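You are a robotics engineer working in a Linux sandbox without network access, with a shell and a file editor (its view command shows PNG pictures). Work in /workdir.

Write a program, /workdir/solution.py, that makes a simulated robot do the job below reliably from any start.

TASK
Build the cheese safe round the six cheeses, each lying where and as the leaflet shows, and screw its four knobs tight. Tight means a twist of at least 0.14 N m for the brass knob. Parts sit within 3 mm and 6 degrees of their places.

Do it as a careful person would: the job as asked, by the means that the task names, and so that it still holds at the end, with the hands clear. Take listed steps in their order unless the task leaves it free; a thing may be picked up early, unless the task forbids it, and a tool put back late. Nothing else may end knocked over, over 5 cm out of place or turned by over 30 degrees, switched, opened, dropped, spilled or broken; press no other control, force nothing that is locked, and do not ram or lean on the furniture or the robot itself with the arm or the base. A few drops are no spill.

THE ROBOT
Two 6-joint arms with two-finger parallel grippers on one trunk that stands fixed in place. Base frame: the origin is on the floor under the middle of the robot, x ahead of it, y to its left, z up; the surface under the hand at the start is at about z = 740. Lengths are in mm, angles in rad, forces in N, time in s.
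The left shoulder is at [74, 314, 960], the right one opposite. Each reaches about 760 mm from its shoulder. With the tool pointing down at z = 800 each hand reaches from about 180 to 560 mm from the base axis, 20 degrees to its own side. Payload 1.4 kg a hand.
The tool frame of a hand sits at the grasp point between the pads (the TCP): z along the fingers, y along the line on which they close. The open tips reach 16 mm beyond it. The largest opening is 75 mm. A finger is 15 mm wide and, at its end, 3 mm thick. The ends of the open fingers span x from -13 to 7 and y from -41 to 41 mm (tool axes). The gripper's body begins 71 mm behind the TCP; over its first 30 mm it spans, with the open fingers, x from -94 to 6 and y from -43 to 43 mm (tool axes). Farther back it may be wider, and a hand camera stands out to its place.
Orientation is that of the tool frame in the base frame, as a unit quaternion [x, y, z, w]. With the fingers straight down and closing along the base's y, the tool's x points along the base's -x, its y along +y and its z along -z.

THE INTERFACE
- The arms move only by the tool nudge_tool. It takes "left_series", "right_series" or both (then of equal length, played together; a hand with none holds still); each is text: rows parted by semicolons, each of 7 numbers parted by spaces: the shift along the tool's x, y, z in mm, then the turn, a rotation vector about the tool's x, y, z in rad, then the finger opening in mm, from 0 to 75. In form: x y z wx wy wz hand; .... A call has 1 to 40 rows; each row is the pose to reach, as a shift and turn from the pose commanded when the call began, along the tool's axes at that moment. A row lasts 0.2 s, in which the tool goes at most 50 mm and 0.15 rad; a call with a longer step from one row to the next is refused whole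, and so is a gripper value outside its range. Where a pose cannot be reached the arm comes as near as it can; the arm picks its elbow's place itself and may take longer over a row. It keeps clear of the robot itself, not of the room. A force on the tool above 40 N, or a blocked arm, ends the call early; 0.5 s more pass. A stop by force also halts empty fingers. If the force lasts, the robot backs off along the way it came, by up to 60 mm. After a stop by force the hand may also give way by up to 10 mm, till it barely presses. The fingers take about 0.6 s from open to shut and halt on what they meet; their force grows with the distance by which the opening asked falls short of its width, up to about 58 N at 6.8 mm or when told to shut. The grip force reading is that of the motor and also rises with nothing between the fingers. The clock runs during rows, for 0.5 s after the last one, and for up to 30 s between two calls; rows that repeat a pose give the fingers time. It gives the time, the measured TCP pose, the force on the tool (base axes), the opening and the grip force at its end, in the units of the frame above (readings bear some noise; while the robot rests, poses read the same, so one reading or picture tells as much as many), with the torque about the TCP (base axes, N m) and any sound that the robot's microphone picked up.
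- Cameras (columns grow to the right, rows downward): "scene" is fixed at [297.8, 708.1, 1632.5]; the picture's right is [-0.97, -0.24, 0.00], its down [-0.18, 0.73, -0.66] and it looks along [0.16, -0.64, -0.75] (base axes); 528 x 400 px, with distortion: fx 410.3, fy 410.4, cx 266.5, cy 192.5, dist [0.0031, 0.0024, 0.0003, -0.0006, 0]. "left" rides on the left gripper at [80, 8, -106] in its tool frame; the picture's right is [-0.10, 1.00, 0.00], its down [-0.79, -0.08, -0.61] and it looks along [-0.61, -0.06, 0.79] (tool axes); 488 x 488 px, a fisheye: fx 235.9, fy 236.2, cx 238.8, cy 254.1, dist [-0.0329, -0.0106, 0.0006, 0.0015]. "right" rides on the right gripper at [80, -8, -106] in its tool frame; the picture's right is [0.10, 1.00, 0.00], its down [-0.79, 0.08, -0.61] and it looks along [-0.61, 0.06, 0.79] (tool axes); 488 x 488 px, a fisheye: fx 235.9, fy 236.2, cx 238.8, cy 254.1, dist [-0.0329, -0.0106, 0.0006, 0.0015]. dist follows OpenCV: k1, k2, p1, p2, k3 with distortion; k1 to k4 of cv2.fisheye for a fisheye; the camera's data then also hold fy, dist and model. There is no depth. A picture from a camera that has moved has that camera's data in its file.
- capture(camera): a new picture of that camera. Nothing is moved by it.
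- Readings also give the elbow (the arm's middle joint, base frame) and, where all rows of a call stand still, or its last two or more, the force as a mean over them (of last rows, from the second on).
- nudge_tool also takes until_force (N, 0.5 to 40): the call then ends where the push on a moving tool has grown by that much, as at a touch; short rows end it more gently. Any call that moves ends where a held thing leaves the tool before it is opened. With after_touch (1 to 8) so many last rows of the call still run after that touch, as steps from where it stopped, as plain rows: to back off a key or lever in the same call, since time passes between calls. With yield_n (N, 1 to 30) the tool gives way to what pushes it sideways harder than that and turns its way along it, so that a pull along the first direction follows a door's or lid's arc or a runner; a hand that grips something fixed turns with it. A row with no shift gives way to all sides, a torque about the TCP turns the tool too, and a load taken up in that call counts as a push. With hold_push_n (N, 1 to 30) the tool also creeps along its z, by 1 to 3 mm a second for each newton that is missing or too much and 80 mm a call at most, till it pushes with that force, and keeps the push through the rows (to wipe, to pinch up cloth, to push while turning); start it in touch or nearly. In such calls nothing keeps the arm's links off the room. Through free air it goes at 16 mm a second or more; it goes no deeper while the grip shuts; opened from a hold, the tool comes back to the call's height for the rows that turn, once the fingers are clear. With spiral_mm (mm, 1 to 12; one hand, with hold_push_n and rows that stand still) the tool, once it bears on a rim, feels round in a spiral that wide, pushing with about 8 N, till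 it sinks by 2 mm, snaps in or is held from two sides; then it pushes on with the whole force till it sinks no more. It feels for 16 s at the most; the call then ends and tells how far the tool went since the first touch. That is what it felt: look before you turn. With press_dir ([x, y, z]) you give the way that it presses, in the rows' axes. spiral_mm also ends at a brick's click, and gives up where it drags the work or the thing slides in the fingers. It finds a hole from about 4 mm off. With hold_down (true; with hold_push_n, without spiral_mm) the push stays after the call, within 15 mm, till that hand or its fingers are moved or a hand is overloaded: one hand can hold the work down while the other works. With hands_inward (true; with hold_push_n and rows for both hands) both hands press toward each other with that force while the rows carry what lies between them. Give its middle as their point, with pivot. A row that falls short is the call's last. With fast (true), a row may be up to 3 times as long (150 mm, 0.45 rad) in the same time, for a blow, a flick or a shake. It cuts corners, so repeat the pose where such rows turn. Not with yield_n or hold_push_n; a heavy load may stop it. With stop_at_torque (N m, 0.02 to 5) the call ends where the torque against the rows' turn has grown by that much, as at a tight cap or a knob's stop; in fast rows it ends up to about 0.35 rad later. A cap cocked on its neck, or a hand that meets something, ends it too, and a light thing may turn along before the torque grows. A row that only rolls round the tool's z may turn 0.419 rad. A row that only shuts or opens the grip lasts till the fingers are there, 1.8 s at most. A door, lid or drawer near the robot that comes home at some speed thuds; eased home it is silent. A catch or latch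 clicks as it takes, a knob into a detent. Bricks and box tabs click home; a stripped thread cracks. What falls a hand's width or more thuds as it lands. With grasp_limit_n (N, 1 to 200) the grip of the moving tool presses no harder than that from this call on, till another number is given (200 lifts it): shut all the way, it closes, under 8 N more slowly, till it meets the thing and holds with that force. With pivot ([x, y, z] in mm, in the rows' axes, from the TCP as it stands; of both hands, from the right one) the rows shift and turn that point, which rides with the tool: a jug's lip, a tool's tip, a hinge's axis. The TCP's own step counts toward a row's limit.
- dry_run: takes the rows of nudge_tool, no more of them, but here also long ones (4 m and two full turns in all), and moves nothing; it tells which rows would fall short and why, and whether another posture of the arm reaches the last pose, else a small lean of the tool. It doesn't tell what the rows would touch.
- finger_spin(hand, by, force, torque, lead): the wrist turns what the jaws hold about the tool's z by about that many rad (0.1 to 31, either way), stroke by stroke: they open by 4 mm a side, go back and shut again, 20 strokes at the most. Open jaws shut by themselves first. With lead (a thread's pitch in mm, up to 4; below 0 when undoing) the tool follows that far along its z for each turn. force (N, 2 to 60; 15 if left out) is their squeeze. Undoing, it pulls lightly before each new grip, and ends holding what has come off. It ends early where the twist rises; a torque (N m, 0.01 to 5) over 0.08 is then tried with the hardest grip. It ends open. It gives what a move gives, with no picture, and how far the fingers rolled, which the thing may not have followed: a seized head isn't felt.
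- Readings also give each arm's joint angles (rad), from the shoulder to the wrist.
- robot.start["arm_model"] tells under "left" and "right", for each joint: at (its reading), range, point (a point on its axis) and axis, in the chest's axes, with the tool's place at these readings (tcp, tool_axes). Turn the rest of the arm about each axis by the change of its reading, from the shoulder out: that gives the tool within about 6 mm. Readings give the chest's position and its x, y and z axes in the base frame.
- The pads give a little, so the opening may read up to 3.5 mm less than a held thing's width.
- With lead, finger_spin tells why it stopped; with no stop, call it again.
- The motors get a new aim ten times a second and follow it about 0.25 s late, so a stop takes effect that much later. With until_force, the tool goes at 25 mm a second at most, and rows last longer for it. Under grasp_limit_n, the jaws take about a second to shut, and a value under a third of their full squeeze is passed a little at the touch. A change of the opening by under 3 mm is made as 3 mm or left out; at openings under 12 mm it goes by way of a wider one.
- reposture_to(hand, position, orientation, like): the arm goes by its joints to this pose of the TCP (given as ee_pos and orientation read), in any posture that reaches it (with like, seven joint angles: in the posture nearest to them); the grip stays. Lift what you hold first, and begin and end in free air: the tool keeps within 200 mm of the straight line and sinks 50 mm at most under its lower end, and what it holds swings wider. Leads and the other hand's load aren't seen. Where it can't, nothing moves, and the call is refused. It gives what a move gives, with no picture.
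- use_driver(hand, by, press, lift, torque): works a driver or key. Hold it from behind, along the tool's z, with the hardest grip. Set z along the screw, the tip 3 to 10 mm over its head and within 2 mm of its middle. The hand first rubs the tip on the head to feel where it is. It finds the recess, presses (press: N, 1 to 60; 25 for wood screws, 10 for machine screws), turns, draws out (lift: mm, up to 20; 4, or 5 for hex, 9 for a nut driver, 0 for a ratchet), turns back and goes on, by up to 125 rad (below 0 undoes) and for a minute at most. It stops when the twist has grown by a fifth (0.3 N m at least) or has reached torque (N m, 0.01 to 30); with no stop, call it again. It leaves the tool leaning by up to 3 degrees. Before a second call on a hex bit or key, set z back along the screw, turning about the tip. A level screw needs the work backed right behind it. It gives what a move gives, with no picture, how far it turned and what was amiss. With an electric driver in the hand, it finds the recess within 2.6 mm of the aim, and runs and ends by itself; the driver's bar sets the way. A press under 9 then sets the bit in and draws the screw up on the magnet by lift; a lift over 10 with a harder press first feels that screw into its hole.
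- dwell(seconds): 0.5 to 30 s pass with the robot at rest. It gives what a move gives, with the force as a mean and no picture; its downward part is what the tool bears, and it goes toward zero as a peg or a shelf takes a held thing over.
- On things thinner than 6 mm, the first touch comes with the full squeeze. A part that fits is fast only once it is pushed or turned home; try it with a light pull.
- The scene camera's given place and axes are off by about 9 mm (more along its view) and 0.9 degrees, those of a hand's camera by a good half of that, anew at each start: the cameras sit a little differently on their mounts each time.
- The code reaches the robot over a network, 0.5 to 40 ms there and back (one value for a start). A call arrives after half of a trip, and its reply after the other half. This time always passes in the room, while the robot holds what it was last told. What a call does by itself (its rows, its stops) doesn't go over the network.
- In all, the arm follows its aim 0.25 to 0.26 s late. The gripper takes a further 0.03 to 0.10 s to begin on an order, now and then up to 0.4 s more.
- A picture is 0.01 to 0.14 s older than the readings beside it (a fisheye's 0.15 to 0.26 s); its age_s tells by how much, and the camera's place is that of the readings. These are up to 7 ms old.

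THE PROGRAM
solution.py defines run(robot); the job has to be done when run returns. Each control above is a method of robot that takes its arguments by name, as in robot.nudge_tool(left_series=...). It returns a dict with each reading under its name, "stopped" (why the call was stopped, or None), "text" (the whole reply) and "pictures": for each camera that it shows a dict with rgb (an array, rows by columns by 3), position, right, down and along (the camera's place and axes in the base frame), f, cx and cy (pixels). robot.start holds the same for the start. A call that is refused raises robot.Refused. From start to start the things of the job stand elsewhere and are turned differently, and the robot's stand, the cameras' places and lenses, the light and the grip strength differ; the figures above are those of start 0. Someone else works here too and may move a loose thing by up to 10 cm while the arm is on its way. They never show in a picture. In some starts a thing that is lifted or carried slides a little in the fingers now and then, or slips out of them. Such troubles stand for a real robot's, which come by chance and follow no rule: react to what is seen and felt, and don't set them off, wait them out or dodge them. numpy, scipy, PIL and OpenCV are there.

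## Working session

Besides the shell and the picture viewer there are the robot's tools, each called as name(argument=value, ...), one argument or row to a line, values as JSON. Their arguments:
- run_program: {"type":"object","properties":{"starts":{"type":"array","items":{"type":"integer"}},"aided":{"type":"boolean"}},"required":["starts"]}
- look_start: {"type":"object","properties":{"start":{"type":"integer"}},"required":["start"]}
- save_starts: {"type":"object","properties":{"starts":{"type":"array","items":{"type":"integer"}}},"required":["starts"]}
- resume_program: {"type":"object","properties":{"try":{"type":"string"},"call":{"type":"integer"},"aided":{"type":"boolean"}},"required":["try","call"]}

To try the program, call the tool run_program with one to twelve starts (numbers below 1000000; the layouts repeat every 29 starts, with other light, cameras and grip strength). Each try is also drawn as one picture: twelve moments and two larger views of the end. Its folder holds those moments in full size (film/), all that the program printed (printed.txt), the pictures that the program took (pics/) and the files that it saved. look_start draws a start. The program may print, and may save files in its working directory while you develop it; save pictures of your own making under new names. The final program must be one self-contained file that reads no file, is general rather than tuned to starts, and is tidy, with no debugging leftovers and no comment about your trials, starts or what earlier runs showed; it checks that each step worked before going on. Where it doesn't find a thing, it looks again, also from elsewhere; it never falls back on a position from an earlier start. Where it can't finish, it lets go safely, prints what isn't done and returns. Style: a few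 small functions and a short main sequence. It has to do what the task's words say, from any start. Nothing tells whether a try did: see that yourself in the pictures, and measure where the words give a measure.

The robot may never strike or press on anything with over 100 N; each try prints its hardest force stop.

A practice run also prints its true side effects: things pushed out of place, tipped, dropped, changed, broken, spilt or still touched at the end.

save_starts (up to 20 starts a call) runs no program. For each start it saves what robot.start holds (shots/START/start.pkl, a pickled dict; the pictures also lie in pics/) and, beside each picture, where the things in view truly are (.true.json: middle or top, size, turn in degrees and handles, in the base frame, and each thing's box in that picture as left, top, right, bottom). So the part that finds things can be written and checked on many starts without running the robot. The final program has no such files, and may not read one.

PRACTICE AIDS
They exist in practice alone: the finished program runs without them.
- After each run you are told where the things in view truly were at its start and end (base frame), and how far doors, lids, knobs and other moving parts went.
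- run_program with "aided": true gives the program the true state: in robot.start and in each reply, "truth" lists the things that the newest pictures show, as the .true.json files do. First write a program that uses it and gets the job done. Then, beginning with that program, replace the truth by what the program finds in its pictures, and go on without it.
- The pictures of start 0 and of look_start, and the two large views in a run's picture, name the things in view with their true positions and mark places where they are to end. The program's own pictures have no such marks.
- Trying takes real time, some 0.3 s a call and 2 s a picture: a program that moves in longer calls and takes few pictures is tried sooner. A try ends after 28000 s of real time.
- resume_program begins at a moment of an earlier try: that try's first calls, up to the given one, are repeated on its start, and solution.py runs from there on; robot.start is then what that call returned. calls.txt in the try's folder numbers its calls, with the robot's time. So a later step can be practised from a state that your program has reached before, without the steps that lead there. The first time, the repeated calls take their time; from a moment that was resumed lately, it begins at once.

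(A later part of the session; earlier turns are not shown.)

```bash
cd /workdir && cat src/g_job.py
```

```text
# ---------------------------------------------------------------- the work place

THREAD = 6.0  # how high a knob sits on its stud before it is turned
PLACES = {  # in the base's frame, in the leaflet's order
    "pyramid": [flat(0, 0, BASE_TOP)], "white": [flat(-52, 0, BASE_TOP)], "yellow": [flat(52, 0, BASE_TOP)],
    "shelf": [flat(0, 0, BASE_TOP)], "heart": [flat(-52, 0, BASE_TOP + SHELF_TOP)],
    "log": [flat(0, 0, BASE_TOP + SHELF_TOP)], "square": [flat(52, 0, BASE_TOP + SHELF_TOP)],
    "post": [flat(*corner, BASE_TOP, k * np.pi / 2) for k, corner in enumerate(CORNERS)],
    "short": [flat(x, 0, BASE_TOP, np.pi / 2) for x in (-100, 100)], "long": [flat(0, y, BASE_TOP) for y in (-75, 75)],
    "roof": [flat(0, 0, BASE_TOP + POST_HEIGHT)],
    "knob": [flat(*corner, BASE_TOP + POST_HEIGHT + ROOF_THICK + THREAD) for corner in CORNERS]}


class Job:
    """The arms, the things, the room round them, and how far the work has come."""

    def __init__(self, robot):
        self.belief = Belief()
        self.arms = self.left, self.right = [Arm(robot, self.belief, hand) for hand in SIDE]
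        kinds = ("base", "roof", "shelf", "post rack", "panel rack", *CHEESES) + ("knob", "post") * 4 + PANELS * 2
        self.things = self.belief.things = [Frame(self.belief, kind) for kind in kinds]
        self.base, self.roof, self.shelf, post_rack, self.rack = self.things[:5]
        for post, x in zip(self.all("post"), POST_SLOTS):
            post.put(post_rack, flat(x, 0, POST_RACK_TOP), spread(0.5, 0.5, 0.5, 0.7, 0.7, 2))
        for panel, y in zip(self.all("short") + self.all("long"), PANEL_SLOTS):
            panel.put(self.rack, flat(0, y, 6), spread(3, 0.5, 0.5, 1, 0.2, 0.3))
        self.slots = {t: [(t.parent, t.local())] for t in self.things if t.parent}
        self.table = self.fixed = self.site = self.rack_home = None
        self.unchecked, self.checks, self.askew, self.tight = set(), Counter(), set(), set()

    def all(self, *kinds):
        return [t for t in self.things if t.kind in kinds]

    def on_table(self):
        return [t for t in self.things if t.known and t.parent is None]

    def standing(self):
        return [t for t in self.belief.bodies() if t.parent not in self.arms]

    def missing(self):
        return [t for t in self.things if not t.known]

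    def fallen(self):
        """The parts that have come to lie on their sides or on something, the uppermost first."""
        return sorted((t for t in self.on_table() if t.kind in PLACES
                       and (t.tilt() > UPRIGHT or t.pose()[2, 3] + t.shape.low[2] > TABLE + 3)), key=lambda t: -t.top())

    def map_room(self, table):
        """Notes where the table is, and keeps the hands off the leaflet, the wall and the robot's own body."""
        x, y = np.moveaxis(GRID, 2, 0)
        tall = (~table & (x > np.percentile(x[table], 35))) | (np.hypot(x - 65, np.abs(y) - 300) < 85)
        top = np.where(tall, 1100, np.where((x < 150) & (np.abs(y) < 450), 915, TABLE))
        self.table = self.belief.table = table
        self.fixed = np.int16(np.kron(top, np.ones((int(CELL),) * 2)))

    def terrain(self, *without):
        return Terrain(self.fixed, [t for t in self.standing() if t not in without])

    def go(self, arm, T):
        arm.follow(route(arm, T, self.terrain()))
        note("  LAG", arm.lag()) if np.linalg.norm(arm.lag()) > 7 else 0
        arm.check_lag()

    def park(self, arm):
        if gap(arm.pose(), parking(arm))[0] > 30:
            self.go(arm, parking(arm))

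    def make_way(self, arm):
        self.park(self.right if arm is self.left else self.left)

    def catch_up(self):
        """Sets the arms' models back to the present after work on older pictures."""
        for arm in self.arms:
            arm.read(arm.reply)


def parking(arm):
    return pose((300, 500 * arm.side, 1010), tool_frame(0.5 * arm.side, 0.2))


# ---------------------------------------------------------------- looking

VIEWS = (((420, 60, 1070), -9, 30, 0), ((400, 170, 1020), -50, 25, 10), ((340, 60, 990), 14, 8, -8),
         ((330, 330, 1010), 6, 10, 0), ((440, 380, 1010), -6, 32, 0), ((390, 430, 1000), -75, 15, 20))
SPOTS = [(x, y, TABLE) for x in (270, 480, 680) for y in (-100, 150, -350, 400)]


def sweep(arm, T):
    """Goes to a pose high over the table."""
    arm.follow(np.linspace(ik(arm.side, arm.aim), arm.joints_for(T), 20))


def overview(arm):
    for (x, y, z), yaw, tilt, lean in VIEWS:
        frame = tool_frame(yaw * arm.side * DEG, tilt * DEG, lean * arm.side * DEG)
        sweep(arm, pose((x, y * arm.side - 40, z), frame))
        yield arm.look()
    sweep(arm, parking(arm))


def calibrate(job, pictures):
    """Learns the errors of one arm and its camera from how its pictures show the fingers and the base."""
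    parts = pictures[0].arm.parts
    best_fit(pictures[0].recall(), parts, 12, 0.8)
    for picture in pictures:
        find([job.base], [picture], 0.5, sigma=lying(30, 8))
        if job.base.known:
            return [best_fit(picture.recall(), parts + [job.base], 8) for picture in pictures]
    raise Hopeless("the base is nowhere to be seen")


def survey(job):
    """Photographs the table with both hands, calibrates them on the base, and finds the things."""
    sweep(job.left, parking(job.left))
    right, left = list(overview(job.right)), list(overview(job.left))
    calibrate(job, right)
    calibrate(job, left)
    for picture in right:
        best_fit(picture.recall(), [job.base], 8)
    for least, *kinds in (0.5, "roof", "shelf"), (0.5, "post rack"), (0.5, "panel rack"), (0.62, *SMALL), (0.55, *SMALL):
        find([t for t in job.missing() if t.kind in kinds], right + left, least)
    job.map_room(Overhead(right + left).table_top(job.on_table()))
    job.site = job.base.pose()
    job.catch_up()
    note("MISSING", [t.kind for t in job.missing()])


def view(job, spot, count, far):
    """Moves the handier arm to look at a spot from several sides, and gives a picture from each."""
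    tools = np.array([pose(spot, tool_frame(yaw * DEG, tilt * DEG)) @ pose((-24, 0, -far))
                      for yaw in range(0, 360, 20) for tilt in range(-15, 46, 15)])
    terrain, eyes = job.terrain(), tools[:, :3] @ (80, 0, -106, 1)
    slant = np.abs(np.linalg.norm(unit(eyes - spot)[:, :2], axis=1) - 0.5)
    costs = {arm: awkwardness(arm, tools, 75, 0, terrain) + 2 * slant + 3 * bool(arm.held) for arm in job.arms}
    arm, cost = min(costs.items(), key=lambda option: option[1].min())
    job.make_way(arm)
    for _ in range(count):
        if np.isfinite(cost.min()):
            job.go(arm, tools[cost.argmin()])
            cost += 2 * np.exp(-np.sum((eyes - eyes[cost.argmin()]) ** 2, 1) / 150 ** 2)
            yield arm.look()


def seats(job, thing):
    """Where a thing belongs, as pairs of what it stands in and its pose there."""
    options = job.slots.get(thing, []) + [(job.base, T) for T in PLACES.get(thing.kind, [])]
    return [(parent, T) for parent, T in options if parent.known]


def adopt(job, thing):
    """Notes what a found thing stands on, if it is upright on the table, in its slot or about in its place."""
    for parent, seat in seats(job, thing) + [(None, flat(*thing.pose()[:2, 3], TABLE - thing.shape.low[2]))]:
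        T = inv(parent.pose()) @ thing.pose() if parent else thing.pose()
        x, y, z = apply(inv(seat), T[:3, 3])
        if thing.tilt() < UPRIGHT and abs(x) < (30 if thing.kind in PANELS else 10) and abs(y) < 10 and -10 < z < 4:
            return thing.put(parent, flat(*T[:2, 3], seat[2, 3], yaw_of(T)), lying(1, 1.5))


def look_for(job, thing, spot, close):
    """Looks for a thing round a spot, from afar or from close by, and tells whether it was found."""
    def guesses(overhead, thing, count):
        former = [thing.pose()] * close + thing.trail + [parent.pose() @ T for parent, T in seats(job, thing)]
        near = job.table & (np.linalg.norm(GRID - spot[:2], axis=2) < (60 if close else 280))
        new = overhead.anywhere(thing, count, near) if thing.trail and thing.kind in PLACES else overhead.standing(thing, count)
        return new + [Guess(T, spread(3, 3, 2, 3, 3, 4), 0.03) for T in former]
    pictures = []
    for picture in view(job, spot, 2 + close, 85 + np.ptp(thing.shape.box, axis=0).max() / 2 if close else 217):
        fit(picture, picture.arm.parts + [t for t in job.on_table() if t is not thing])
        pictures.append(picture)
    checkpoint(job, "look#")
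    find([thing], pictures, 0.5 if close else 0.35, guesses)
    snap(pictures[-1].recall(), [thing] * thing.known + pictures[-1].arm.parts) if pictures else 0
    job.catch_up()
    note("SEARCH", thing.kind, np.round(spot), "close" * close, *[brief(thing.pose()), thing.tilt() / DEG] * thing.known)
    return thing.known


def search(job, thing):
    """Looks for a missing thing: where it was last, and then all over the table."""
    last = [np.append(T[:2, 3], heights(job.standing())[cells(T[:3, 3])]) for T in thing.trail[::-1]]
    others = sorted(np.array(SPOTS), key=lambda spot: np.linalg.norm(spot - (last + SPOTS)[0]))
    for spot in last + others + last:
        if look_for(job, thing, spot, False) and look_for(job, thing, thing.middle(), True):
            return adopt(job, thing)
    raise Hopeless("the %s is nowhere to be seen" % thing.kind)


def match_up(picture, thing, *others, enough=0.68):
    """Fits things to a picture, allowing that the first has shifted; tells how well it and its riders matched."""
    arm, belief, group = picture.arm, thing.belief, thing.with_riders()
    loose = thing.parent if "rack" in str(getattr(thing.parent, "kind", "")) else thing
    sigma, jolts = lying(6, 4), np.random.default_rng(0).normal(size=(7, 6)) * np.c_[[0, 1, 1, 1, 2, 2, 2]]
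    if thing is arm.held:
        sigma, jolts = spread(4, 0.3, 4, 0.5, 5, 0.5), np.outer([0, 1.5, -1.5, 3, -3, 5, -5], [0, 0, 0, 0, 1, 0])
    mean, cov, results, hidden = belief.mean, belief.cov, [], edges_in_view(picture, group) < 15
    for jolt in (None, *jolts):
        belief.mean, belief.cov, start = mean, cov, 0 * mean
        if results:
            loose.loosen(sigma * np.maximum(1, np.abs(jolt)))
            belief.loosen(arm.slack, 2 * arm.SLACK * (thing is not arm.held))
            start[loose.index] = jolt * sigma
        scores = fit(picture, [thing, *others], 9 if results else 7, jolt=start)
        match = 0.5 if hidden else overall([scores[t] for t in group if t in scores])
        results.append((match - 0.08 * bool(results), belief.mean, belief.cov, len(results), scores))
        if hidden or max(result[0] for result in results) > min(enough, 1 if len(results) < 4 and not group[1:] else 0.52):
            break
    match, belief.mean, belief.cov, width, scores = max(results, key=lambda result: result[0])
    if match < 0.3:
        belief.mean, belief.cov = mean, cov
    note("  see", arm.hand, "%.2f:" % match, *["%s %.2f/%d" % (t.kind, *v) for t, v in scores.items()], "WIDE%d %.2f" % (width, results[0][0]) if width else "", "HIDDEN" * bool(hidden))
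    return match


def observe(arm, thing, *others):
    picture = arm.look()
    match = match_up(picture, thing, *others, *arm.parts)
    snap(picture, [thing, *others, *arm.parts])
    return match


def give_up_on(thing):
    thing.lose()
    raise Trouble("the %s is not where it should be" % thing.kind)


def glance(job, picture):
    """Notices if something nearby, which the picture should show well, has gone from its place."""
    belief, eye = job.belief, picture.arm.camera.pose()[:3, 3]
    for thing in job.on_table():
        group = thing.with_riders()
        if not thing.losses and np.linalg.norm(thing.middle() - eye) < 330 and edges_in_view(picture, group) > 25:
            saved = belief.mean, belief.cov
            thing.loosen(lying(2, 2))
            match = overall(fit(picture, group).values())
            belief.mean, belief.cov = saved
            note("  glance", thing.kind, match, edges_in_view(picture, group)) if match < 0.4 else 0
            if match < 0.2:
                give_up_on(thing)


# ---------------------------------------------------------------- choosing how to move a thing

Move = namedtuple("Move", "cost arm grasp goal")
DETOUR = 9.0  # what it costs to set a thing down on the way and take it anew


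def alike(kind, T):
    """All poses in which a thing looks the same as in this one."""
    n = TURNS.get(kind, 2)
    return np.array([T @ flat(0, 0, 0, 2 * np.pi * k / n) for k in range(n)])


def goals_of(job, kind):
    return np.concatenate([alike(kind, job.site @ place) for place in PLACES[kind]])


def plan_move(job, thing, goals, penalty=0.0, rise=None):
    """The easiest arm, grasp and goal by which to move a thing in one go."""
    terrain, grasps, best = job.terrain(thing), grasps_for(thing), Move(np.inf, None, None, None)
    for arm in job.arms:
        take = grasps.taking(arm, thing.pose(), terrain)
        usable = grasps.only(np.isfinite(take))
        before = take[np.isfinite(take)] + np.reshape(penalty, (-1, 1)) + np.zeros((len(goals), 1))
        bound = before + in_parts(lambda part: usable.leaving(arm, part[:, None], rise=rise), goals)
        for chunk in np.array_split(np.argsort(bound, None), bound.size // 100 + 1):
            k, g = np.unravel_index(chunk, bound.shape) if bound.size else ([], [])
            if not len(k) or bound[k[0], g[0]] + 0.4 > best.cost or np.isinf(bound[k[0], g[0]]):
                break
            cost = before[k, g] + usable.only(g).leaving(arm, goals[k], terrain, rise)
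            if cost.min() < best.cost:
                best = Move(cost.min(), arm, usable.only(g[cost.argmin()]), goals[k[cost.argmin()]])
    return best


def least_distance(distance, thing, poses):
    """The least value of a map under a thing, for each pose."""
    cloud = np.vstack([thing.shape.cloud * (k, k, 0) for k in (1, 0.5)])
    return distance[cells(placed(cloud[np.unique(cloud // 12, axis=0, return_index=True)[1]], poses))].min(-1)


def onward_cost(job, thing, stops, goals):
    """What it would cost to bring a thing from each of some places to one of its goals."""
    def cost(part):
        free = grasps.taking(arm, part) + leave
        best = np.argsort(free)[:, :4]
        return np.minimum(free.min(1) + 20, (grasps.only(best).taking(arm, part, terrain) + leave[best]).min(1))
    terrain, grasps, least = job.terrain(thing), GRASPS[thing.kind], 60.0
    for arm in job.arms:
        leave = np.minimum(np.min([grasps.leaving(arm, goal, terrain) for goal in goals], 0), 30)
        least = np.minimum(least, in_parts(cost, stops))
    return least


def stopovers(job, thing, goals, keep_free=False):
    """Free places on the table for a thing, and how ill each suits it on its way to one of its goals."""
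    kind, spots, taken = thing.kind, GRID[::7, ::7], covered([t for t in job.on_table() if t is not thing]) | keep_free
    room = np.minimum(distances(job.table) - 5, distances(~taken))
    yaws = np.arange(0, 2 * np.pi / TURNS.get(kind, 2) - 0.1, np.pi / 6)
    stops = np.array([flat(x, y, TABLE - thing.shape.low[2], yaw)
                      for x, y in spots[(room[cells(spots)] > 25) & (spots[..., 0] < 640)] for yaw in yaws])
    stops = stops[in_parts(lambda part: least_distance(room, thing, part), stops) > (15 if kind in SMALL else 25)]
    stops = stops[np.argsort(np.linalg.norm((2 * stops - thing.pose() - goals[0])[:, :2, 3], axis=1))[:480 * len(yaws)]]
    stops = np.random.default_rng(0).permutation(stops)[:160 * len(yaws)]
    if not len(stops):
        raise Trouble("there is no room on the table for the " + kind)
    cost = onward_cost(job, thing, stops, goals) + 60 / np.clip(least_distance(room, thing, stops), 20, 60)
    cost += np.linalg.norm(stops[:, :2, 3] - goals[0, :2, 3], axis=1) / 300
    stops = np.array([alike(kind, T) for T in stops])
    return stops.reshape(-1, 4, 4), np.repeat(cost, stops.shape[1])


def tipped(thing, stops, cost, axes, most):
    """The best places, also with the thing tipped about axes of its own: a hand may not turn far enough to right it."""
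    best, angles = np.argsort(cost)[:480], np.arange(0, most, (12 if thing.kind in SMALL else 90) * DEG)
    rests = [inv(resting(thing.shape)) @ resting(thing.shape, rot(angle * axis)) for axis in axes for angle in angles]
    poses = np.concatenate([stops[best] @ rest for rest in rests])
    tilt = np.arccos(np.clip(poses[:, 2, 2], -1, 1))
    top_ahead = 1 + poses[:, 0, 2]  # what stays on its side is easiest to right with its top toward the robot
    return poses, np.tile(cost[best], len(rests)) + 12 * tilt + 10 * (tilt > 0.8) * top_ahead


# ---------------------------------------------------------------- taking and leaving

PADS = pose(10 * EZ, rot(-35 * DEG * EY))  # what a held thing turns about; z is the camera's line of sight


def hover(job, arm, thing, grasp):
    """Brings the open fingers over a thing, and takes a close look at it."""
    root = thing if thing.parent in (None, job.base) else thing.parent
    arm.opening = grasp.width + 2 * FINGER_GAP
    for _ in range(3):
        before = thing.pose()
        job.go(arm, retreat(arm, before @ grasp.pick, max(35, thing.top() - (before @ grasp.pick)[2, 3] + 32)))
        root.loosen(lying(2, 2))
        if thing.kind in PANELS:
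            thing.loosen(spread(1.5, 0.3, 0, 2, 0, 0))
        picture = arm.look()
        match = match_up(picture, thing, *[t for t in root.with_riders() if t is not thing], *arm.parts)
        snap(picture, root.with_riders() + arm.parts)
        if match < 0.36:
            give_up_on(min(root, thing, key=lambda t: t.losses))
        glance(job, picture)
        note("  moved", brief(inv(before) @ thing.pose()))
        if gap(before, thing.pose())[0] < 9:
            break


def pick(job, move, thing):
    """Takes a thing up, and looks how it lies in the hand."""
    if move.arm is None:
        raise Trouble("the %s is out of reach" % thing.kind)
    arm, grasp = move.arm, move.grasp
    note("PICK", thing.kind, move.cost, arm.hand, "tilt", np.arcsin(-(thing.pose() @ grasp.pick)[2, 0]) / DEG, "w", grasp.width, brief(thing.pose())[:2], thing.tilt() / DEG, "->", brief(move.goal), np.arccos(move.goal[2, 2] * .99999) / DEG, np.arcsin(-(move.goal @ grasp.pick)[2, 0]) / DEG)
    job.make_way(arm)
    hover(job, arm, thing, grasp)
    before, racked = thing.pose(), thing.parent is job.rack
    arm.line(before @ grasp.pick)
    arm.settle(before @ grasp.pick)
    off = inv(arm.pose()) @ before @ grasp.pick
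    note("  at grasp", brief(off), "lag", arm.lag())
    arm.grip(FORCE[thing.kind])
    note("  grip", arm.width, arm.reply[arm.hand + "_grip_force"], arm.lag())
    low = arm.pose()
    if not 0.6 * grasp.width - 2 < arm.width < grasp.width + 6:
        arm.blocked.append(low)
        give_up_on(thing)
    slip = twist(np.array([off[0, 3], 0, off[2, 3], 0, rotvec(off[:3, :3])[1], 0]))
    sigma = spread(1.2, 0.5, 0.25, 1, 1.5, 1) if thing.kind in SMALL else spread(1.5, 0.5, 1.5, 1, 2, 1)
    thing.put(arm, slip @ inv(grasp.held), sigma * (3 if thing.tilt() > UPRIGHT else 1), PADS).trail = [before]
    arm.held, arm.held_width = thing, arm.width
    job.askew.discard(thing)
    arm.line(shifted(low, LIFT.get(thing.kind, 8) * EZ), 6)
    arm.line(retreat(arm, shifted(low, LIFT.get(thing.kind, 8) * EZ), 25))
    if racked and observe(arm, *job.rack.with_riders()) < 0.45 and not arm.has_dropped():
        arm.line(low, 6)
        arm.held, arm.blocked = None, arm.blocked + [low]
        thing.put(job.rack, inv(job.rack.pose()) @ before, spread(3, 0.5, 0.5, 1, 0.2, 0.3))
        raise Trouble("the rack came up with the panel")
    observe(arm, thing)
    note("  in hand", job.belief.mean[thing.index] / spread(1, 1, 1, 1, 1, 1), "lag", arm.lag(), arm.width, arm.reply[arm.hand + "_grip_force"])
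    return arm


def holding(arm, goal, height=0.0):
    """The tool pose that holds the thing in the hand at some height over its goal."""
    return shifted(goal, height * EZ) @ inv(arm.held.local())


def check_hold(job, arm, parent, local):
    """Looks at the held thing, which may have slid in the fingers, and at the place where it is to be set."""
    thing, group = arm.held, parent.with_riders() if parent else []
    if arm.has_dropped():
        raise Trouble("the %s has slipped out of the fingers" % thing.kind)
    thing.loosen(spread(0.4, 0.1, 0.1 if thing.kind in SMALL else 0.4, 0.1, 0.4, 0.1))
    picture = arm.look()
    match = match_up(picture, thing, *arm.parts)
    if not parent:
        glance(job, picture)
    elif edges_in_view(picture, group) > 30 and match_up(picture, *group) < 0.25:
        snap(picture, [thing, *group, *arm.parts])
        give_up_on(parent)
    snap(picture, [thing, *group, *arm.parts])
    if np.any(np.abs(job.belief.mean[thing.index]) > spread(4, 4, 4, 4, 4, 4)):
        tool = holding(arm, parent.pose() @ local if parent else local)
        if np.isinf(awkwardness(arm, tool[None], arm.width + 6, 10, job.terrain())[0]):
            raise Trouble("the %s has slid too far in the fingers" % thing.kind)
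    return match


def release(arm, parent, local, sigma):
    """Lets go of a thing that has come to rest about at this pose, draws the hand back and looks at it."""
    thing, arm.held = arm.held, None
    thing.put(parent, local, sigma)
    arm.open(arm.width + (7 if parent else 14))
    arm.line(retreat(arm, arm.pose(), max(35, thing.top() - arm.pose()[2, 3] + 28)))
    if thing.tilt() > UPRIGHT:
        thing.lose()
    elif observe(arm, thing, *[t for t in (parent.with_riders() if parent else []) if t is not thing]) < 0.3:
        give_up_on(thing)
    note("  left at", brief(inv(local) @ thing.local()))


def lay(job, arm, parent, local):
    """Sets the held thing down on the table (no parent) or, with more care, on the base."""
    def goal():
        return parent.pose() @ local if parent else local
    thing, drift = arm.held, np.zeros(3)
    job.go(arm, holding(arm, goal(), DROP.get(thing.kind, 35) + 12 if parent else 30))
    check_hold(job, arm, parent, local)
    arm.line(holding(arm, goal(), 5), 8)
    if parent:
        arm.settle(holding(arm, goal(), 4))
        check_hold(job, arm, parent, local)
    for allowed in (0.8, 1.1, np.inf):
        arm.settle(holding(arm, shifted(goal(), -0.5 * drift), 2.5), 0.5, 4)
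        note("  over", brief(inv(goal()) @ thing.pose()))
        arm.nudge(-3.8 * EZ, step=2)
        drift = (thing.pose() - goal())[:3, 3] * (1, 1, 0)
        note("  down", brief(inv(goal()) @ thing.pose()), "lag", arm.lag(), "tool", brief(inv(goal()) @ arm.pose()))
        if not parent or np.linalg.norm(drift) < allowed:
            break
        arm.nudge(3.8 * EZ)
    T = inv(goal()) @ thing.pose()
    release(arm, parent, local @ flat(*T[:2, 3], 0, yaw_of(T)), lying(1.2, 2))


def set_aside(job, thing, goals, keep_free=False):
    """Moves a thing to a free spot on the table from which it can go on to one of its goals; rights it if it fell."""
    stops, cost = stopovers(job, thing, goals, keep_free)
    if thing.tilt() > UPRIGHT:
        axis = unit(np.cross(thing.pose()[2, :3], EZ)) if thing.tilt() < 165 * DEG else EY
        stops, cost = tipped(thing, stops, cost, [axis], thing.tilt() + (0.1 if thing.kind in SMALL else 0.8))
    move = plan_move(job, thing, stops, cost, 30)
    lay(job, pick(job, move, thing), None, move.goal)


def put_down(job, arm):
    """Frees a hand by setting what it holds on the table."""
    thing, hold = arm.held, inv(arm.held.local())
    stops, cost = tipped(thing, *stopovers(job, thing, goals_of(job, thing.kind)), [hold[:3, 1], -hold[:3, 1]], 1.7)
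    near = np.argsort(cost + awkwardness(arm, stops @ hold, 0, 30))[:400]
    cost = cost[near] + awkwardness(arm, stops[near] @ hold, arm.width + 14, 30, job.terrain())
    if np.isinf(cost.min()):
        raise Trouble("there is no place to set down the " + thing.kind)
    note("PUT DOWN", thing.kind, brief(stops[near[cost.argmin()]]))
    lay(job, arm, None, stops[near[cost.argmin()]])


# ---------------------------------------------------------------- getting over troubles

def draw_back(job, arm):
    """Takes a hand up into free air, and notes whether it still holds its thing."""
    if arm.held and not arm.has_dropped():
        arm.grip(FORCE[arm.held.kind])
    if arm.has_dropped():
        arm.held.lose()
        arm.held = None
    if not arm.held and arm.opening == 0:
        arm.open(arm.width + 10)
    terrain, cloud = job.terrain(), hand_cloud(arm.width)
    if arm.held:
        cloud = np.vstack([cloud, apply(arm.held.local(), arm.held.shape.cloud)])
    tools = np.array([shifted(arm.pose(), h * EZ) if arm.held else above(arm.pose(), h) for h in range(0, 141, 10)])
    clear = (terrain.clearance(placed(cloud, tools), 8) > 2) | (arm.reach(tools) < 0.03)
    if clear.argmax() or np.linalg.norm(arm.lag()) > 8:
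        arm.line(tools[max(clear.argmax(), 1)], 6)


def recover(job):
    """Finds what is lost, frees the hands, and sets what has fallen upright on the table."""
    for _ in range(12):
        if job.missing():
            search(job, job.missing()[0])
        elif job.left.held or job.right.held:
            put_down(job, job.left if job.left.held else job.right)
        elif job.fallen():
            thing = job.fallen()[0]
            make_room(job, thing)
            set_aside(job, thing, goals_of(job, thing.kind))
        else:
            return
    raise Hopeless("a fallen part can't be set upright")


def report(job, trouble):
    """Tells of a trouble, after which all that lies loose on the base has to be checked again."""
    print("Trouble:", trouble)
    job.unchecked.update(job.all("shelf", *CHEESES))


def persist(job, step, *args):
    """Carries out a step; after a trouble, puts things right and tries anew."""
    for attempt in range(8):
        try:
            for arm in job.arms if attempt else ():
                draw_back(job, arm)
            recover(job)
            return step(job, *args)
        except (Trouble, job.left.robot.Refused) as trouble:
            note("TROUBLE", trouble)
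            report(job, trouble)
    raise Hopeless("a step failed time and again")
```

```bash
cd /workdir && cat src/h_main.py
```

```text
# ---------------------------------------------------------------- bringing the base and the panels within reach

def least_sum(cost):
    """For costs by thing and place, the least total and the thing that it gives to each place."""
    orders = np.array(list(itertools.permutations(range(len(cost)))))
    totals = cost[orders, np.arange(len(cost))].sum(1)
    return totals.min(0), orders[totals.argmin(0)]


def building_cost(job, kind, sites):
    """For each site of the base, what it would cost to bring the things of a kind to their places."""
    grasps, cost = GRASPS[kind], 60.0
    for arm in job.arms:
        take = np.array([grasps.taking(arm, thing.pose()) for thing in job.all(kind)])
        leave = np.array([grasps.leaving(arm, sites[:, None] @ alike(kind, place)[:, None, None]).min(0)
                          for place in PLACES[kind]])
        cost = np.minimum(cost, (np.minimum(take, DETOUR + 2 * grasps.cost)[:, None, None] + leave).min(-1))
    return least_sum(cost)[0]


def site_cost(job, sites, short=8.0):
    """How hard the safe would be to build at each site, also if the base stopped a little short of it."""
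    farther = shifted(sites, short * EX)
    cost = sum(np.maximum(building_cost(job, kind, sites), building_cost(job, kind, farther)) for kind in PANELS)
    for place in PLACES["knob"]:
        cost += np.min([600 / np.maximum(stroke_angles(arm, sites @ place).max(-1), 10) for arm in job.arms], 0)
    return cost + building_cost(job, "post", sites)


def room_for(job, *movers):
    """How far each cell of the grid lies from the things on the table that stay where they are."""
    return distances(~covered([t for t in job.on_table() if t not in movers]))


def in_the_way(room, thing, goals):
    """Whether a thing would come too near to another as it slides to each goal."""
    ways = np.array([[between(thing.pose(), goal, t) for t in np.linspace(0.15, 1, 7)] for goal in goals])
    return least_distance(room, thing, ways).min(1) < np.clip(least_distance(room, thing, thing.pose()) - 3, 2, 9)


def choose_site(job, gain):
    """Where on the table the safe is easiest to build; the base's present pose, unless another is clearly better."""
    base, start, room = job.base, job.base.pose(), room_for(job, job.base, *job.all(*SMALL))
    sites = np.array([flat(x, y, TABLE, turn * DEG) for x in range(330, 560, 14) for y in range(-220, 130, 18)
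                      for turn in np.arange(-90, 91, 15) + 15 * round(yaw_of(start) / DEG / 15)])
    spare = np.minimum(distances(job.table) - 5, room - 15)
    sites = np.array([start, *sites[in_parts(lambda part: least_distance(spare, base, part), sites) > 0]])
    cost = in_parts(lambda part: site_cost(job, part) + 100 * in_the_way(room, base, part), sites)
    cost += [gain + np.dot(gap(start, site), (0.01, 3)) for site in sites]
    cost[:1] = site_cost(job, sites[:1], 0)
    cost += 60 / np.maximum(least_distance(room, base, sites), 1)
    note("site", brief(start), cost[0], "->", brief(sites[cost.argmin()]), cost.min(), len(sites))
    return sites[cost.argmin()]


def pinch_wall(job, arm, thing, wall):
    """Sinks one finger into a socket or slot, and pinches the wall beside it."""
    hover(job, arm, thing, wall)
    arm.line(shifted(thing.pose() @ wall.pick, 15 * EZ))
    observe(arm, *thing.with_riders())
    arm.settle(shifted(thing.pose() @ wall.pick, 12 * EZ), 0.5, 4)
    arm.nudge(-14.5 * EZ, step=3)
    note("  in socket", *arm.miss(thing.pose() @ wall.pick), arm.lag())
    if arm.miss(thing.pose() @ wall.pick)[0][2] < -4:
        arm.blocked.append(arm.pose())
        raise Trouble("a finger missed its hole in the " + thing.kind)
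    for force in (6, 18, 60 if thing is job.base else 25):
        arm.grip(force)
    note("  grip", arm.width, arm.lag())
    if not -4 < arm.width - wall.width < 7:
        arm.blocked.append(arm.pose())
        raise Trouble("the fingers missed the wall of the " + thing.kind)


def haul(holds, start, goal, drag):
    """Moves the hands on a thing in stages; they make up for how far the pull bends them, and bear down a little."""
    ways = {arm: unit(((goal - start) @ hold)[:3, 3] * (1, 1, 0)) for arm, hold in holds.items()}
    pulls = dict.fromkeys(holds, drag)
    for part in (*np.linspace(0, 1, int(max(gap(start, goal) / np.r_[35, 0.12])) + 2)[1:], 1, 1):
        tools = {arm: between(start, goal, part) @ hold for arm, hold in holds.items()}
        aims = {arm: arm.aim_for(T, pulls[arm] * ways[arm] - 5 * EZ) for arm, T in tools.items()}
        play({arm: [between(arm.aim, aim, t) for t in eased(6)] for arm, aim in aims.items()})
        pulls = {arm: np.clip(pulls[arm] + 0.25 * arm.miss(T)[0] @ ways[arm], 0, 3 * drag) for arm, T in tools.items()}
        note("  hauled", part, *[(round(pulls[arm], 1), *arm.miss(between(start, goal, part) @ hold), arm.reply[arm.hand + "_wrist_force"], arm.width) for arm, hold in holds.items()])
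    play({arm: [between(arm.aim, arm.aim_for(pose(arm.pose()[:3, 3], (goal @ hold)[:3, :3])), t) for t in eased(4)]
          for arm, hold in holds.items()})


def slide(job, thing, walls, goal):
    """Slides a thing over the table, as far toward a goal as the hands keep their pinch on its walls."""
    for arm, wall in walls.items():
        pinch_wall(job, arm, thing, wall)
    holds, sigma = {arm: inv(thing.pose()) @ arm.pose() for arm in walls}, lying(4, 2)
    try:
        haul(holds, thing.pose(), goal, 6.0 if thing is job.base else 1.5)
    except Trouble as trouble:
        print("The %s stopped short: %s" % (thing.kind, trouble))
        sigma = lying(10, 5)
    poses = [arm.pose() @ inv(holds[arm]) for arm in [arm for arm in holds if arm.width > 8] or holds]
    T = between(poses[0], poses[-1], 0.5)
    thing.put(None, flat(*T[:2, 3], TABLE, yaw_of(T)), sigma)
    for arm, wall in walls.items():
        arm.open(max(wall.width, arm.width) + 6)
    for arm in walls:
        arm.line(retreat(arm, shifted(arm.pose(), 10 * EZ), 40))
    if min([observe(arm, *thing.with_riders()) for arm in walls]) < 0.4:
        thing.lose()
    note("  slid to", brief(thing.pose()), brief(goal), brief(T))


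def plan_pull(job, site):
    """A wall for each hand, and the pose up to which they can pull the base toward its site."""
    grasps, terrain = GRASPS["base"], job.terrain(job.base, *job.all(*SMALL))
    way = np.array([between(job.base.pose(), site, t) for t in np.linspace(0, 1, 6)])
    tools = way[:, None] @ grasps.pick
    left, right = (np.maximum.accumulate(awkwardness(arm, tools, 22, 12, terrain) + grasps.cost) for arm in job.arms)
    for k in range(len(way) - 1, 0, -1):
        cost = left[k][:, None] + right[k]
        for pair in zip(*np.unravel_index(np.argsort(cost, None)[:np.isfinite(cost).sum()], cost.shape)):
            balls = [np.array([arm_balls(arm, arm.joints_for(tools[n, g])) for n in (0, k)]) for arm, g in zip(job.arms, pair)]
            if np.linalg.norm(balls[0][:, None] - balls[1][:, :, None], axis=3).min() > 125:
                note("PULL", k, pair, cost[pair])
                return dict(zip(job.arms, map(grasps.only, pair))), way[k]
    return plan_tow(job, site, terrain)


def plan_tow(job, site, terrain):
    """A short pull by one hand, which can only draw the base toward the socket that it holds."""
    grasps, start = GRASPS["base"], job.base.pose()
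    goals = np.array([start @ pose(45 * unit(apply(tool, 12 * EZ) * (1, 1, 0))) for tool in grasps.pick])
    cost = np.array([sum(awkwardness(arm, T @ grasps.pick, 22, 12, terrain) for T in (start, goals)) for arm in job.arms])
    cost += grasps.cost + np.linalg.norm((goals - site)[:, :2, 3], axis=1) / 5
    cost[:, in_the_way(room_for(job, job.base, *job.all(*SMALL)), job.base, goals)] = np.inf
    k, g = np.unravel_index(cost.argmin(), cost.shape)
    if np.isinf(cost[k, g]):
        raise Trouble("the base is out of reach")
    note("PULL tow", k, g, cost[k, g])
    return {job.arms[k]: grasps.only(g)}, goals[g]


def lanes(job, thing, walls, goals):
    """What a sliding thing and the hands on it sweep, with a margin; and the part of that which they draw near to."""
    way = np.array([between(A, B, t) for A, B in zip([thing.pose(), *goals], goals) for t in np.linspace(0, 1, 10)])
    swept = np.any([covered([thing], T) for T in way], 0)
    hands = placed(hand_cloud(22), way[:10, None] @ [wall.pick for wall in walls.values()]).reshape(-1, 3)
    swept[cells(hands[hands[:, 2] < TABLE + 52])] = True
    near = distances(~swept)
    return near < 24, near < np.minimum(15, distances(~covered([thing])) - 3)


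def can_take(job, thing, *without):
    terrain, grasps = job.terrain(thing, *without), grasps_for(thing)
    return any(np.isfinite(grasps.taking(arm, thing.pose(), terrain)).any() for arm in job.arms)


def make_room(job, thing):
    """Sets neighbours of a thing aside, if they leave the hands no way to it."""
    def far(other):
        return other.shape.distance(apply(inv(other.pose()), thing.pose()[None, :3, 3]))[0]
    near = sorted((t for t in job.all(*PLACES) if t is not thing and t.parent is not job.base), key=far)[:5]
    for blockers in itertools.chain(*(itertools.combinations(near, n) for n in range(5))):
        if can_take(job, thing, *blockers):
            for other in sorted(blockers, key=lambda t: t.pose()[0, 3]):
                if other.parent is job.rack:
                    turn_rack(job, other)
                set_aside(job, other, goals_of(job, other.kind), np.linalg.norm(GRID - thing.pose()[:2, 3], axis=2) < 200)
            return


def clear_away(job, thing, lane, way):
    if thing.parent is None and (covered([thing]) & way).any():
        make_room(job, thing)
        set_aside(job, thing, goals_of(job, thing.kind), lane)


def clear_and_slide(job, thing, small, walls, *goals):
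    """Clears the small things from the way through all the goals, and slides a thing to the first."""
    for other in sorted(small, key=lambda t: t.pose()[0, 3]):
        persist(job, clear_away, other, *lanes(job, thing, walls, goals))
    checkpoint(job, "cleared")
    for arm in job.arms:
        job.park(arm)
    slide(job, thing, walls, goals[0])


def pull_base(job, gain):
    """Pulls the base toward where the arms reach all round it; tells whether it was there already."""
    job.site = choose_site(job, gain)
    if gap(job.site, job.base.pose())[0] == 0:
        return True
    clear_and_slide(job, job.base, job.all(*SMALL), *plan_pull(job, job.site), job.site)
    return False


def rack_places(job, wanted, room):
    """Poses for the rack, its present one first, and how ill each suits its panels and the table's tidiness."""
    rack, start = job.rack, job.rack.pose()
    shifts = np.vstack([(0, 0), *(disc(far, n=12) for far in (16, 34, 56, 80))])
    poses = np.array([start] + [shifted(job.rack_home @ flat(0, 0, 0, turn * DEG), (x, y, 0))
                                for x, y in shifts for turn in range(-60, 61, 10)])
    astray = np.array([max(gap(job.rack_home, T) / np.r_[42, 25 * DEG]) for T in poses])
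    cost = 4.0 * (astray > 1) if wanted else 50 * (astray > 1) + 3 * astray
    cost[1:] += [3 + np.dot(gap(start, T), (0.02, 2)) for T in poses[1:]] + 100 * in_the_way(room, rack, poses[1:])
    for panel in job.all(*PANELS):
        if panel.parent is rack:
            take = GRASPS[panel.kind].taking(job.left, poses @ panel.local())
            cost += np.minimum(take.min(1), 50 if panel is wanted else 5)
    return poses, cost


def turn_rack(job, wanted=None):
    """Slides the rack if a panel is hard to take, or, with none wanted, back near its first place; tells if it did."""
    if wanted and GRASPS[wanted.kind].taking(job.left, wanted.pose()).min() < 4:
        return False
    rack, small = job.rack, [t for t in job.all(*SMALL) if t.parent is None and can_take(job, t)]
    poses, cost = rack_places(job, wanted, room_for(job, rack, *small))
    panels, around = job.terrain(rack, *small), job.terrain(*rack.with_riders(), *small)
    walls, best = GRASPS[rack.kind], Move(cost[0], None, None, None)
    entries = [walls.taking(arm, poses[0], panels) for arm in job.arms]
    for k, (arm, entry) in itertools.product(np.argsort(cost), zip(job.arms, entries)):
        usable = np.flatnonzero(cost[k] + 0.3 * entry < best.cost)
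        if len(usable):
            way = np.array([[between(poses[0], poses[k], t)] for t in (0.25, 0.5, 0.75, 1)])
            total = cost[k] + 0.3 * (entry[usable] + walls.only(usable).leaving(arm, way, around, 15).max(0))
            if total.min() < best.cost:
                best = Move(total.min(), arm, walls.only(usable[total.argmin()]), poses[k])
    note("RACK", cost[0], best.cost, *([brief(inv(job.rack_home) @ best.goal)[[0, 1, 5]].round(), best.arm.hand[0], round(best.grasp.pick[0, 3]), round(np.arcsin(best.grasp.pick[2, 1]) / DEG)] if best.arm else []))
    if best.arm:
        clear_and_slide(job, rack, small, {best.arm: best.grasp}, best.goal)
    return bool(best.arm)


# ---------------------------------------------------------------- building

DEPTH = {"post": TENON, "short": POST_HEIGHT, "long": POST_HEIGHT, "roof": STUD, "knob": STUD - ROOF_THICK - THREAD}
PLAY = {"post": spread(0.8, 0.8, 0.3, 0.6, 0.6, 2), "short": spread(1, 0.6, 0.3, 0.5, 0.2, 0.5),
        "long": spread(1, 0.6, 0.3, 0.5, 0.2, 0.4), "roof": lying(1, 0.5), "knob": spread(1, 1, 1, 1, 1, 0)}
LAYER = dict(zip(PLACES, (0, 0, 0, 1, 2, 2, 2, 3, 3, 3, 3, 3)))
PROBES = [(0, 0), (0, 0)] + [r * np.array([np.cos(a), np.sin(a)]) for r, n in ((1.3, 6), (2.6, 10))
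                             for a in np.arange(n) * 2 * np.pi / n]


def guides_of(job, kind, local):
    """The posts along which a part slides to its place."""
    reach = {"post": 0, "knob": 20, "roof": 150}.get(kind, 110)
    return [p for p in job.all("post") if p.parent is job.base and np.linalg.norm((p.local() - local)[:2, 3]) < reach]


def mouth(job, local, guides):
    """A place on the base, shifted and turned as the tops of the guiding posts lean."""
    if not guides:
        return job.base.pose() @ local
    tops = np.array([apply(post.local(), POST_HEIGHT * EZ)[:2] for post in guides])
    there, here = tops @ (1, 1j), (np.sign(tops) * CORNERS[2]) @ (1, 1j)
    turn = np.angle(np.sum((there - there.mean()) * np.conj(here - here.mean())))
    shift = there.mean() - here.mean() * np.exp(1j * turn)
    return job.base.pose() @ flat(shift.real, shift.imag, 0, turn) @ local


def waiting_place(arm, goal):
    """A place over a goal from which the camera sees it, and where the held part can't meet the shelf or a stud."""
    kind, behind = arm.held.kind, unit(holding(arm, goal)[:3, 0] * (1, 1, 0))
    asides = {"post": [(-15, -15, 0), (-20, -3, 0), (-3, -20, 0)] @ goal[:3, :3].T, "knob": [0 * EZ],
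              "roof": [80 * behind, 40 * behind, 0 * EZ]}.get(kind, [18 * goal[:3, 1], -18 * goal[:3, 1]])
    places = np.array([shifted(goal, aside + (DEPTH[kind] + 16) * EZ) for aside in asides])
    return places[np.minimum(arm.reach(places @ inv(arm.held.local())), 0.06 if kind == "roof" else 0.3).argmax()]


def feel_stud(job, knob, top):
    """Learns from a knob's resting on its stud how far from the camera it is held, which pictures tell poorly."""
    knob.loosen(spread(0.3, 0, 1.5, 0, 0, 0))
    foot = knob.pose()[:3, 3]
    job.belief.learn(np.r_[EZ, np.cross(foot, EZ)] @ (knob.jacobian() - job.base.jacobian()), top - foot[2], 0.25)


def enter(job, arm, local):
    """Feels the held part into the mouth of its socket, grooves or holes, with a look at each try."""
    thing, depth, guides = arm.held, DEPTH[arm.held.kind], guides_of(job, arm.held.kind, local)
    job.go(arm, holding(arm, waiting_place(arm, mouth(job, local, guides))))
    for post in guides:
        post.loosen(0.5 * PLAY["post"])
    check_hold(job, arm, job.base, local)
    note("  over", brief(inv(mouth(job, local, guides)) @ thing.pose()))
    if thing is job.roof or thing.kind in PANELS:
        arm.line(holding(arm, mouth(job, local, guides), depth + 14))
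    arm.nudge(*arm.miss(holding(arm, mouth(job, local, guides), depth + 4)), step=8)
    check_hold(job, arm, job.base, local)
    for x, y in PROBES:
        arm.settle(holding(arm, shifted(mouth(job, local, guides), (x, y, 0)), depth + 2.5), 0.5)
        note("  try", x, y, brief(inv(mouth(job, local, guides)) @ thing.pose()))
        arm.nudge(-8.5 * EZ, step=2)
        lag = arm.lag()
        check_hold(job, arm, job.base, local)
        note("   ->", brief(inv(mouth(job, local, guides)) @ thing.pose()), lag)
        if (thing.pose() - job.base.pose() @ local)[2, 3] < depth - 3.8:
            return
        if thing.kind == "knob" and lag[2] < -4.5:
            feel_stud(job, thing, (job.base.pose() @ local)[2, 3] + depth)
        arm.nudge(8.5 * EZ)
    raise Trouble("the %s won't go in" % thing.kind)


def plug(job, arm, local):
    """Puts the held part into its place and lowers it till it bears."""
    enter(job, arm, local)
    thing, goal = arm.held, job.base.pose() @ local
    for n in range(13):
        height = (thing.pose() - goal)[2, 3]
        if height > 10 and arm.lag()[2] > -5:
            arm.line(holding(arm, goal, max(height - (12 if n == 0 else 35), 4)), 7)
            if n == 0 and thing.kind in PANELS:
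                if check_hold(job, arm, job.base, local) < 0.45 or gap(thing.pose(), goal)[1] > 3 * DEG:
                    raise Trouble("a corner of the panel has missed its groove")
        elif height > -1.5 and arm.lag()[2] > (-2.5 if height < 2 else -7):
            arm.nudge(-2.5 * EZ)
    check_hold(job, arm, job.base, local)
    note("  home", brief(inv(goal) @ thing.pose()), arm.lag())
    if (thing.pose() - goal)[2, 3] > 3:
        raise Trouble("the %s sticks on its way down" % thing.kind)
    release(arm, job.base, local, PLAY[thing.kind])


def misfit(thing, place):
    """How far a thing on the base lies from a place, in mm; a turn of 5 degrees counts as 3 mm."""
    shift, turn = min((gap(thing.local(), T) for T in alike(thing.kind, place)), key=lambda miss: miss[1])
    return max(shift, 0.6 * turn / DEG * (TURNS.get(thing.kind) != 12))


def on_support(job, kind, place):
    """A place on the base; one on the shelf is shifted and turned as far as the shelf is."""
    errors = alike("shelf", job.shelf.local() @ inv(PLACES["shelf"][0]))
    return min(errors, key=lambda T: abs(yaw_of(T))) @ place if LAYER[kind] == 2 else place


def left_to_do(job, kind):
    """The things of a kind that are not in a place, and the places that are not filled."""
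    def sits(thing, place):
        return thing.parent is job.base and thing not in job.askew and misfit(thing, place) < 12
    return ([t for t in job.all(kind) if not any(sits(t, T) for T in PLACES[kind])],
            [T for T in PLACES[kind] if not any(sits(t, T) for t in job.all(kind))])


def next_move(job, kind):
    """Pairs the things of a kind with their places, and tells which to move first, where to and how."""
    things, places = left_to_do(job, kind)
    moves = [[plan_move(job, thing, alike(kind, job.base.pose() @ T)) for T in places] for thing in things]
    order = least_sum(np.minimum([[move.cost for move in row] for row in moves], DETOUR + 3))[1]

    def urgency(option):
        thing, place, move = option
        near, far = (np.linalg.norm(T[:2, 3] - (60, 300)) for T in (thing.pose(), job.base.pose() @ place))
        return (near if kind in PANELS else 1000 * (move.cost > DETOUR + 3) - far) - 2000 * (thing.parent is None)
    return min(((things[i], places[j], moves[i][j]) for j, i in enumerate(order)), key=urgency)


def install(job, kind):
    """Brings one more thing of a kind to its place; by way of the table, if no grasp suits both ends."""
    thing, place, move = next_move(job, kind)
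    if thing.parent is job.rack and turn_rack(job, thing):
        recover(job)
        move = move._replace(arm=None)
    if move.arm is None:
        make_room(job, thing)
        move = plan_move(job, thing, alike(kind, job.base.pose() @ place))
    for detours in range(2):
        if move.cost > (DETOUR + 3 if thing.parent is not job.base and not detours else 40):
            set_aside(job, thing, alike(kind, job.base.pose() @ place))
            move = plan_move(job, thing, alike(kind, job.base.pose() @ place))
    arm = pick(job, move, thing)
    local = min(alike(kind, place), key=lambda T: gap(job.base.pose() @ T, move.goal)[1])
    local = between(local, on_support(job, kind, local), 0.5)
    job.unchecked.add(thing)
    for attempt in range(2):
        try:
            return plug(job, arm, local) if kind in DEPTH else lay(job, arm, job.base, local)
        except Trouble as trouble:
            note("trouble", trouble)
            draw_back(job, arm)
            if attempt or job.missing():
                raise
            report(job, trouble)


def inspect(job, things):
    """Measures from two sides where these loose things lie on the base, and notes those that lie askew."""
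    for thing in things:
        thing.loosen(lying(0.8, 1.5))
    rest, matches = [t for t in job.base.with_riders() if t not in things], []
    for picture in view(job, apply(job.base.pose(), things[-1].local()[2, 3] * EZ), 2, 150):
        match_up(picture, *rest, *picture.arm.parts)
        matches.append([match_up(picture, thing, enough=0.45) for thing in things])
        snap(picture, job.base.with_riders())
    job.checks.update(things)
    for thing, match in zip(things, np.max(matches, 0)):
        place = PLACES[thing.kind][0]
        miss = max(misfit(thing, place), misfit(thing, on_support(job, thing.kind, place)))
        note("  inspected", thing.kind, brief(thing.local())[[0, 1, 5]], miss, match)
        if match < 0.3:
            thing.lose()
        elif miss > min(2.2 + 0.2 * job.checks[thing], 2.8):
            job.askew.add(thing)
        else:
            job.unchecked.discard(thing)


def advance(job):
    """Takes the next step of the leaflet, once the earlier ones are checked; tells whether all parts are in place."""
    kind = next((kind for kind in PLACES if left_to_do(job, kind)[0]), None)
    loose = [t for t in job.all("shelf", *CHEESES) if t.parent is job.base and job.roof.parent is not job.base]
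    open_to_view = [t for t in loose if LAYER[t.kind] or job.shelf not in loose]
    unchecked = [t for t in open_to_view if t in job.unchecked and LAYER[t.kind] < LAYER[kind]]
    on_top = [t for t in loose if LAYER[t.kind] > LAYER[kind]]
    if unchecked:
        inspect(job, unchecked)
    elif on_top:
        set_aside(job, on_top[-1], goals_of(job, on_top[-1].kind))
    elif kind:
        checkpoint(job, kind + "#")
        install(job, kind)
    return kind is None


# ---------------------------------------------------------------- the knobs

STROKES = np.array([[pinch((0, 0, 13 - THREAD), yaw, tilt) for yaw in range(360, -360, -10)]
                    for tilt in range(-20, 41, 10)])
TIGHT = 0.19  # N m, with a margin over the 0.14 asked for


def can_turn(arm, tools):
    return np.minimum(arm.reach(tools), arm.reach(above(tools, 30)) + 0.05) > 0.1


def stroke_angles(arm, places):
    """For each tilt of the hand, the longest stroke round a knob in degrees, less a little for the tilt."""
    free, run, longest = can_turn(arm, places[..., None, None, :, :] @ STROKES), 0, 0
    for k in range(free.shape[-1]):
        run = (run + 10) * free[..., k]
        longest = np.maximum(longest, run)
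    return np.minimum(longest - 10, 220) - np.abs(np.arange(-20, 41, 10))


def plan_stroke(job, place):
    """The arm and the run of tool poses that turn a knob farthest in one stroke."""
    arm = max(job.arms, key=lambda arm: stroke_angles(arm, place).max())
    tools = place @ STROKES[stroke_angles(arm, place).argmax()]
    stops = np.flatnonzero(np.r_[True, ~can_turn(arm, tools), True])
    k = np.diff(stops).argmax()
    if stops[k + 1] - stops[k] < 6:
        raise Trouble("a knob is out of reach")
    return arm, tools[stops[k]:stops[k + 1] - 1]


def wrench(arm, path):
    """Turns the knob on slowly with a full grip, and tells the twist that it bears."""
    arm.grip(55)
    play({arm: [fk(arm.side, q) for q in np.linspace(path[0], path[1], 4)]})
    twists = []
    for k in (1, 2, 3):
        arm.follow(path[k:k + 2], 0.5)
        twists.append(arm.reply[arm.hand + "_moment"][2])
    return twists


def screw(job, knob):
    """Screws a knob down stroke by stroke till it is tight; the pads slip before the thread could strip."""
    seat = min(PLACES["knob"], key=lambda T: gap(T, knob.local())[0])
    arm, tools = plan_stroke(job, flat(*knob.pose()[:2, 3], (job.base.pose() @ seat)[2, 3]))
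    note("SCREW", arm.hand, len(tools) * 10 - 10, np.arccos(-tools[0][2, 2]) / DEG)
    job.make_way(arm)
    arm.opening, before = 33.0, knob.pose()
    for T in (tools[-1], tools[0]):
        job.go(arm, retreat(arm, T, 30))
        observe(arm, knob, *[t for t in job.base.with_riders() if t is not knob])
    path = np.array([arm.joints_for(T) for T in shifted(tools, (knob.pose() - before)[:3, 3] * (1, 1, 0))])
    arm.glide(fk(arm.side, path[0]))
    for stroke in range(int(3600 / (10 * len(path) - 10)) + 2):
        arm.grip(FORCE["knob"])
        if abs(arm.width - 21) > 3:
            raise Trouble("the fingers missed a knob")
        snug = arm.follow(path, 2, stop_at_torque=0.15)
        k = np.linalg.norm(path - arm.q, axis=1).argmin()
        note("  stroke", stroke, k, snug, arm.width, arm.reply[arm.hand + "_moment"][2], arm.lag())
        arm.open(33)
        arm.follow(np.vstack([ik(arm.side, arm.aim), path[k::-1]]), 2)
        if snug:
            twists = wrench(arm, path)
            note("  twists", twists, "after turns", (stroke * (len(path) - 1) + k) / 36)
            arm.open(33)
            arm.follow(path[4::-1], 2)
            if np.median(twists) > TIGHT:
                knob.put(job.base, flat(*knob.local()[:2, 3], seat[2, 3] - THREAD), spread(1, 1, 3, 1, 1, 0))
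                arm.line(retreat(arm, arm.pose(), 35))
                observe(arm, knob, job.roof)
                note("  knob at", brief(inv(seat) @ knob.local()))
                return job.tight.add(knob)
    raise Trouble("a knob doesn't come tight")


# ---------------------------------------------------------------- the job

def bring_base(job):
    job.rack_home = persist(job, lambda job: job.rack.pose())
    for gain in (4, 8, 8, 8, 12, 12, 20, 20):
        if persist(job, pull_base, gain):
            return


def build(job):
    for _ in range(60):
        if persist(job, advance):
            return
    raise Hopeless("some part won't sit in its place")


def finish(job):
    """Screws the knobs tight, and puts the panels' rack back if it had to be moved far."""
    checkpoint(job, "built")
    for knob in job.all("knob"):
        persist(job, screw, knob)
    if persist(job, turn_rack):
        persist(job, turn_rack)


def stand_clear(job):
    """Sets down what the hands hold and parks them."""
    for arm in job.arms * 3:
        try:
            draw_back(job, arm)
            if arm.held:
                put_down(job, arm)
            job.park(arm)
        except (Trouble, arm.robot.Refused) as trouble:
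            report(job, trouble)


def run(robot):
    job = Job(robot)
    try:
        survey(job)
        bring_base(job)
        build(job)
        finish(job)
    except (Hopeless, Trouble) as trouble:
        parts = [t.kind for kind in PLACES for t in left_to_do(job, kind)[0]]
        print("Not done: %s. Parts not in place: %s. Knobs not tight: %d." % (trouble, parts, 4 - len(job.tight)))
    if job.table is not None:
        stand_clear(job)
```

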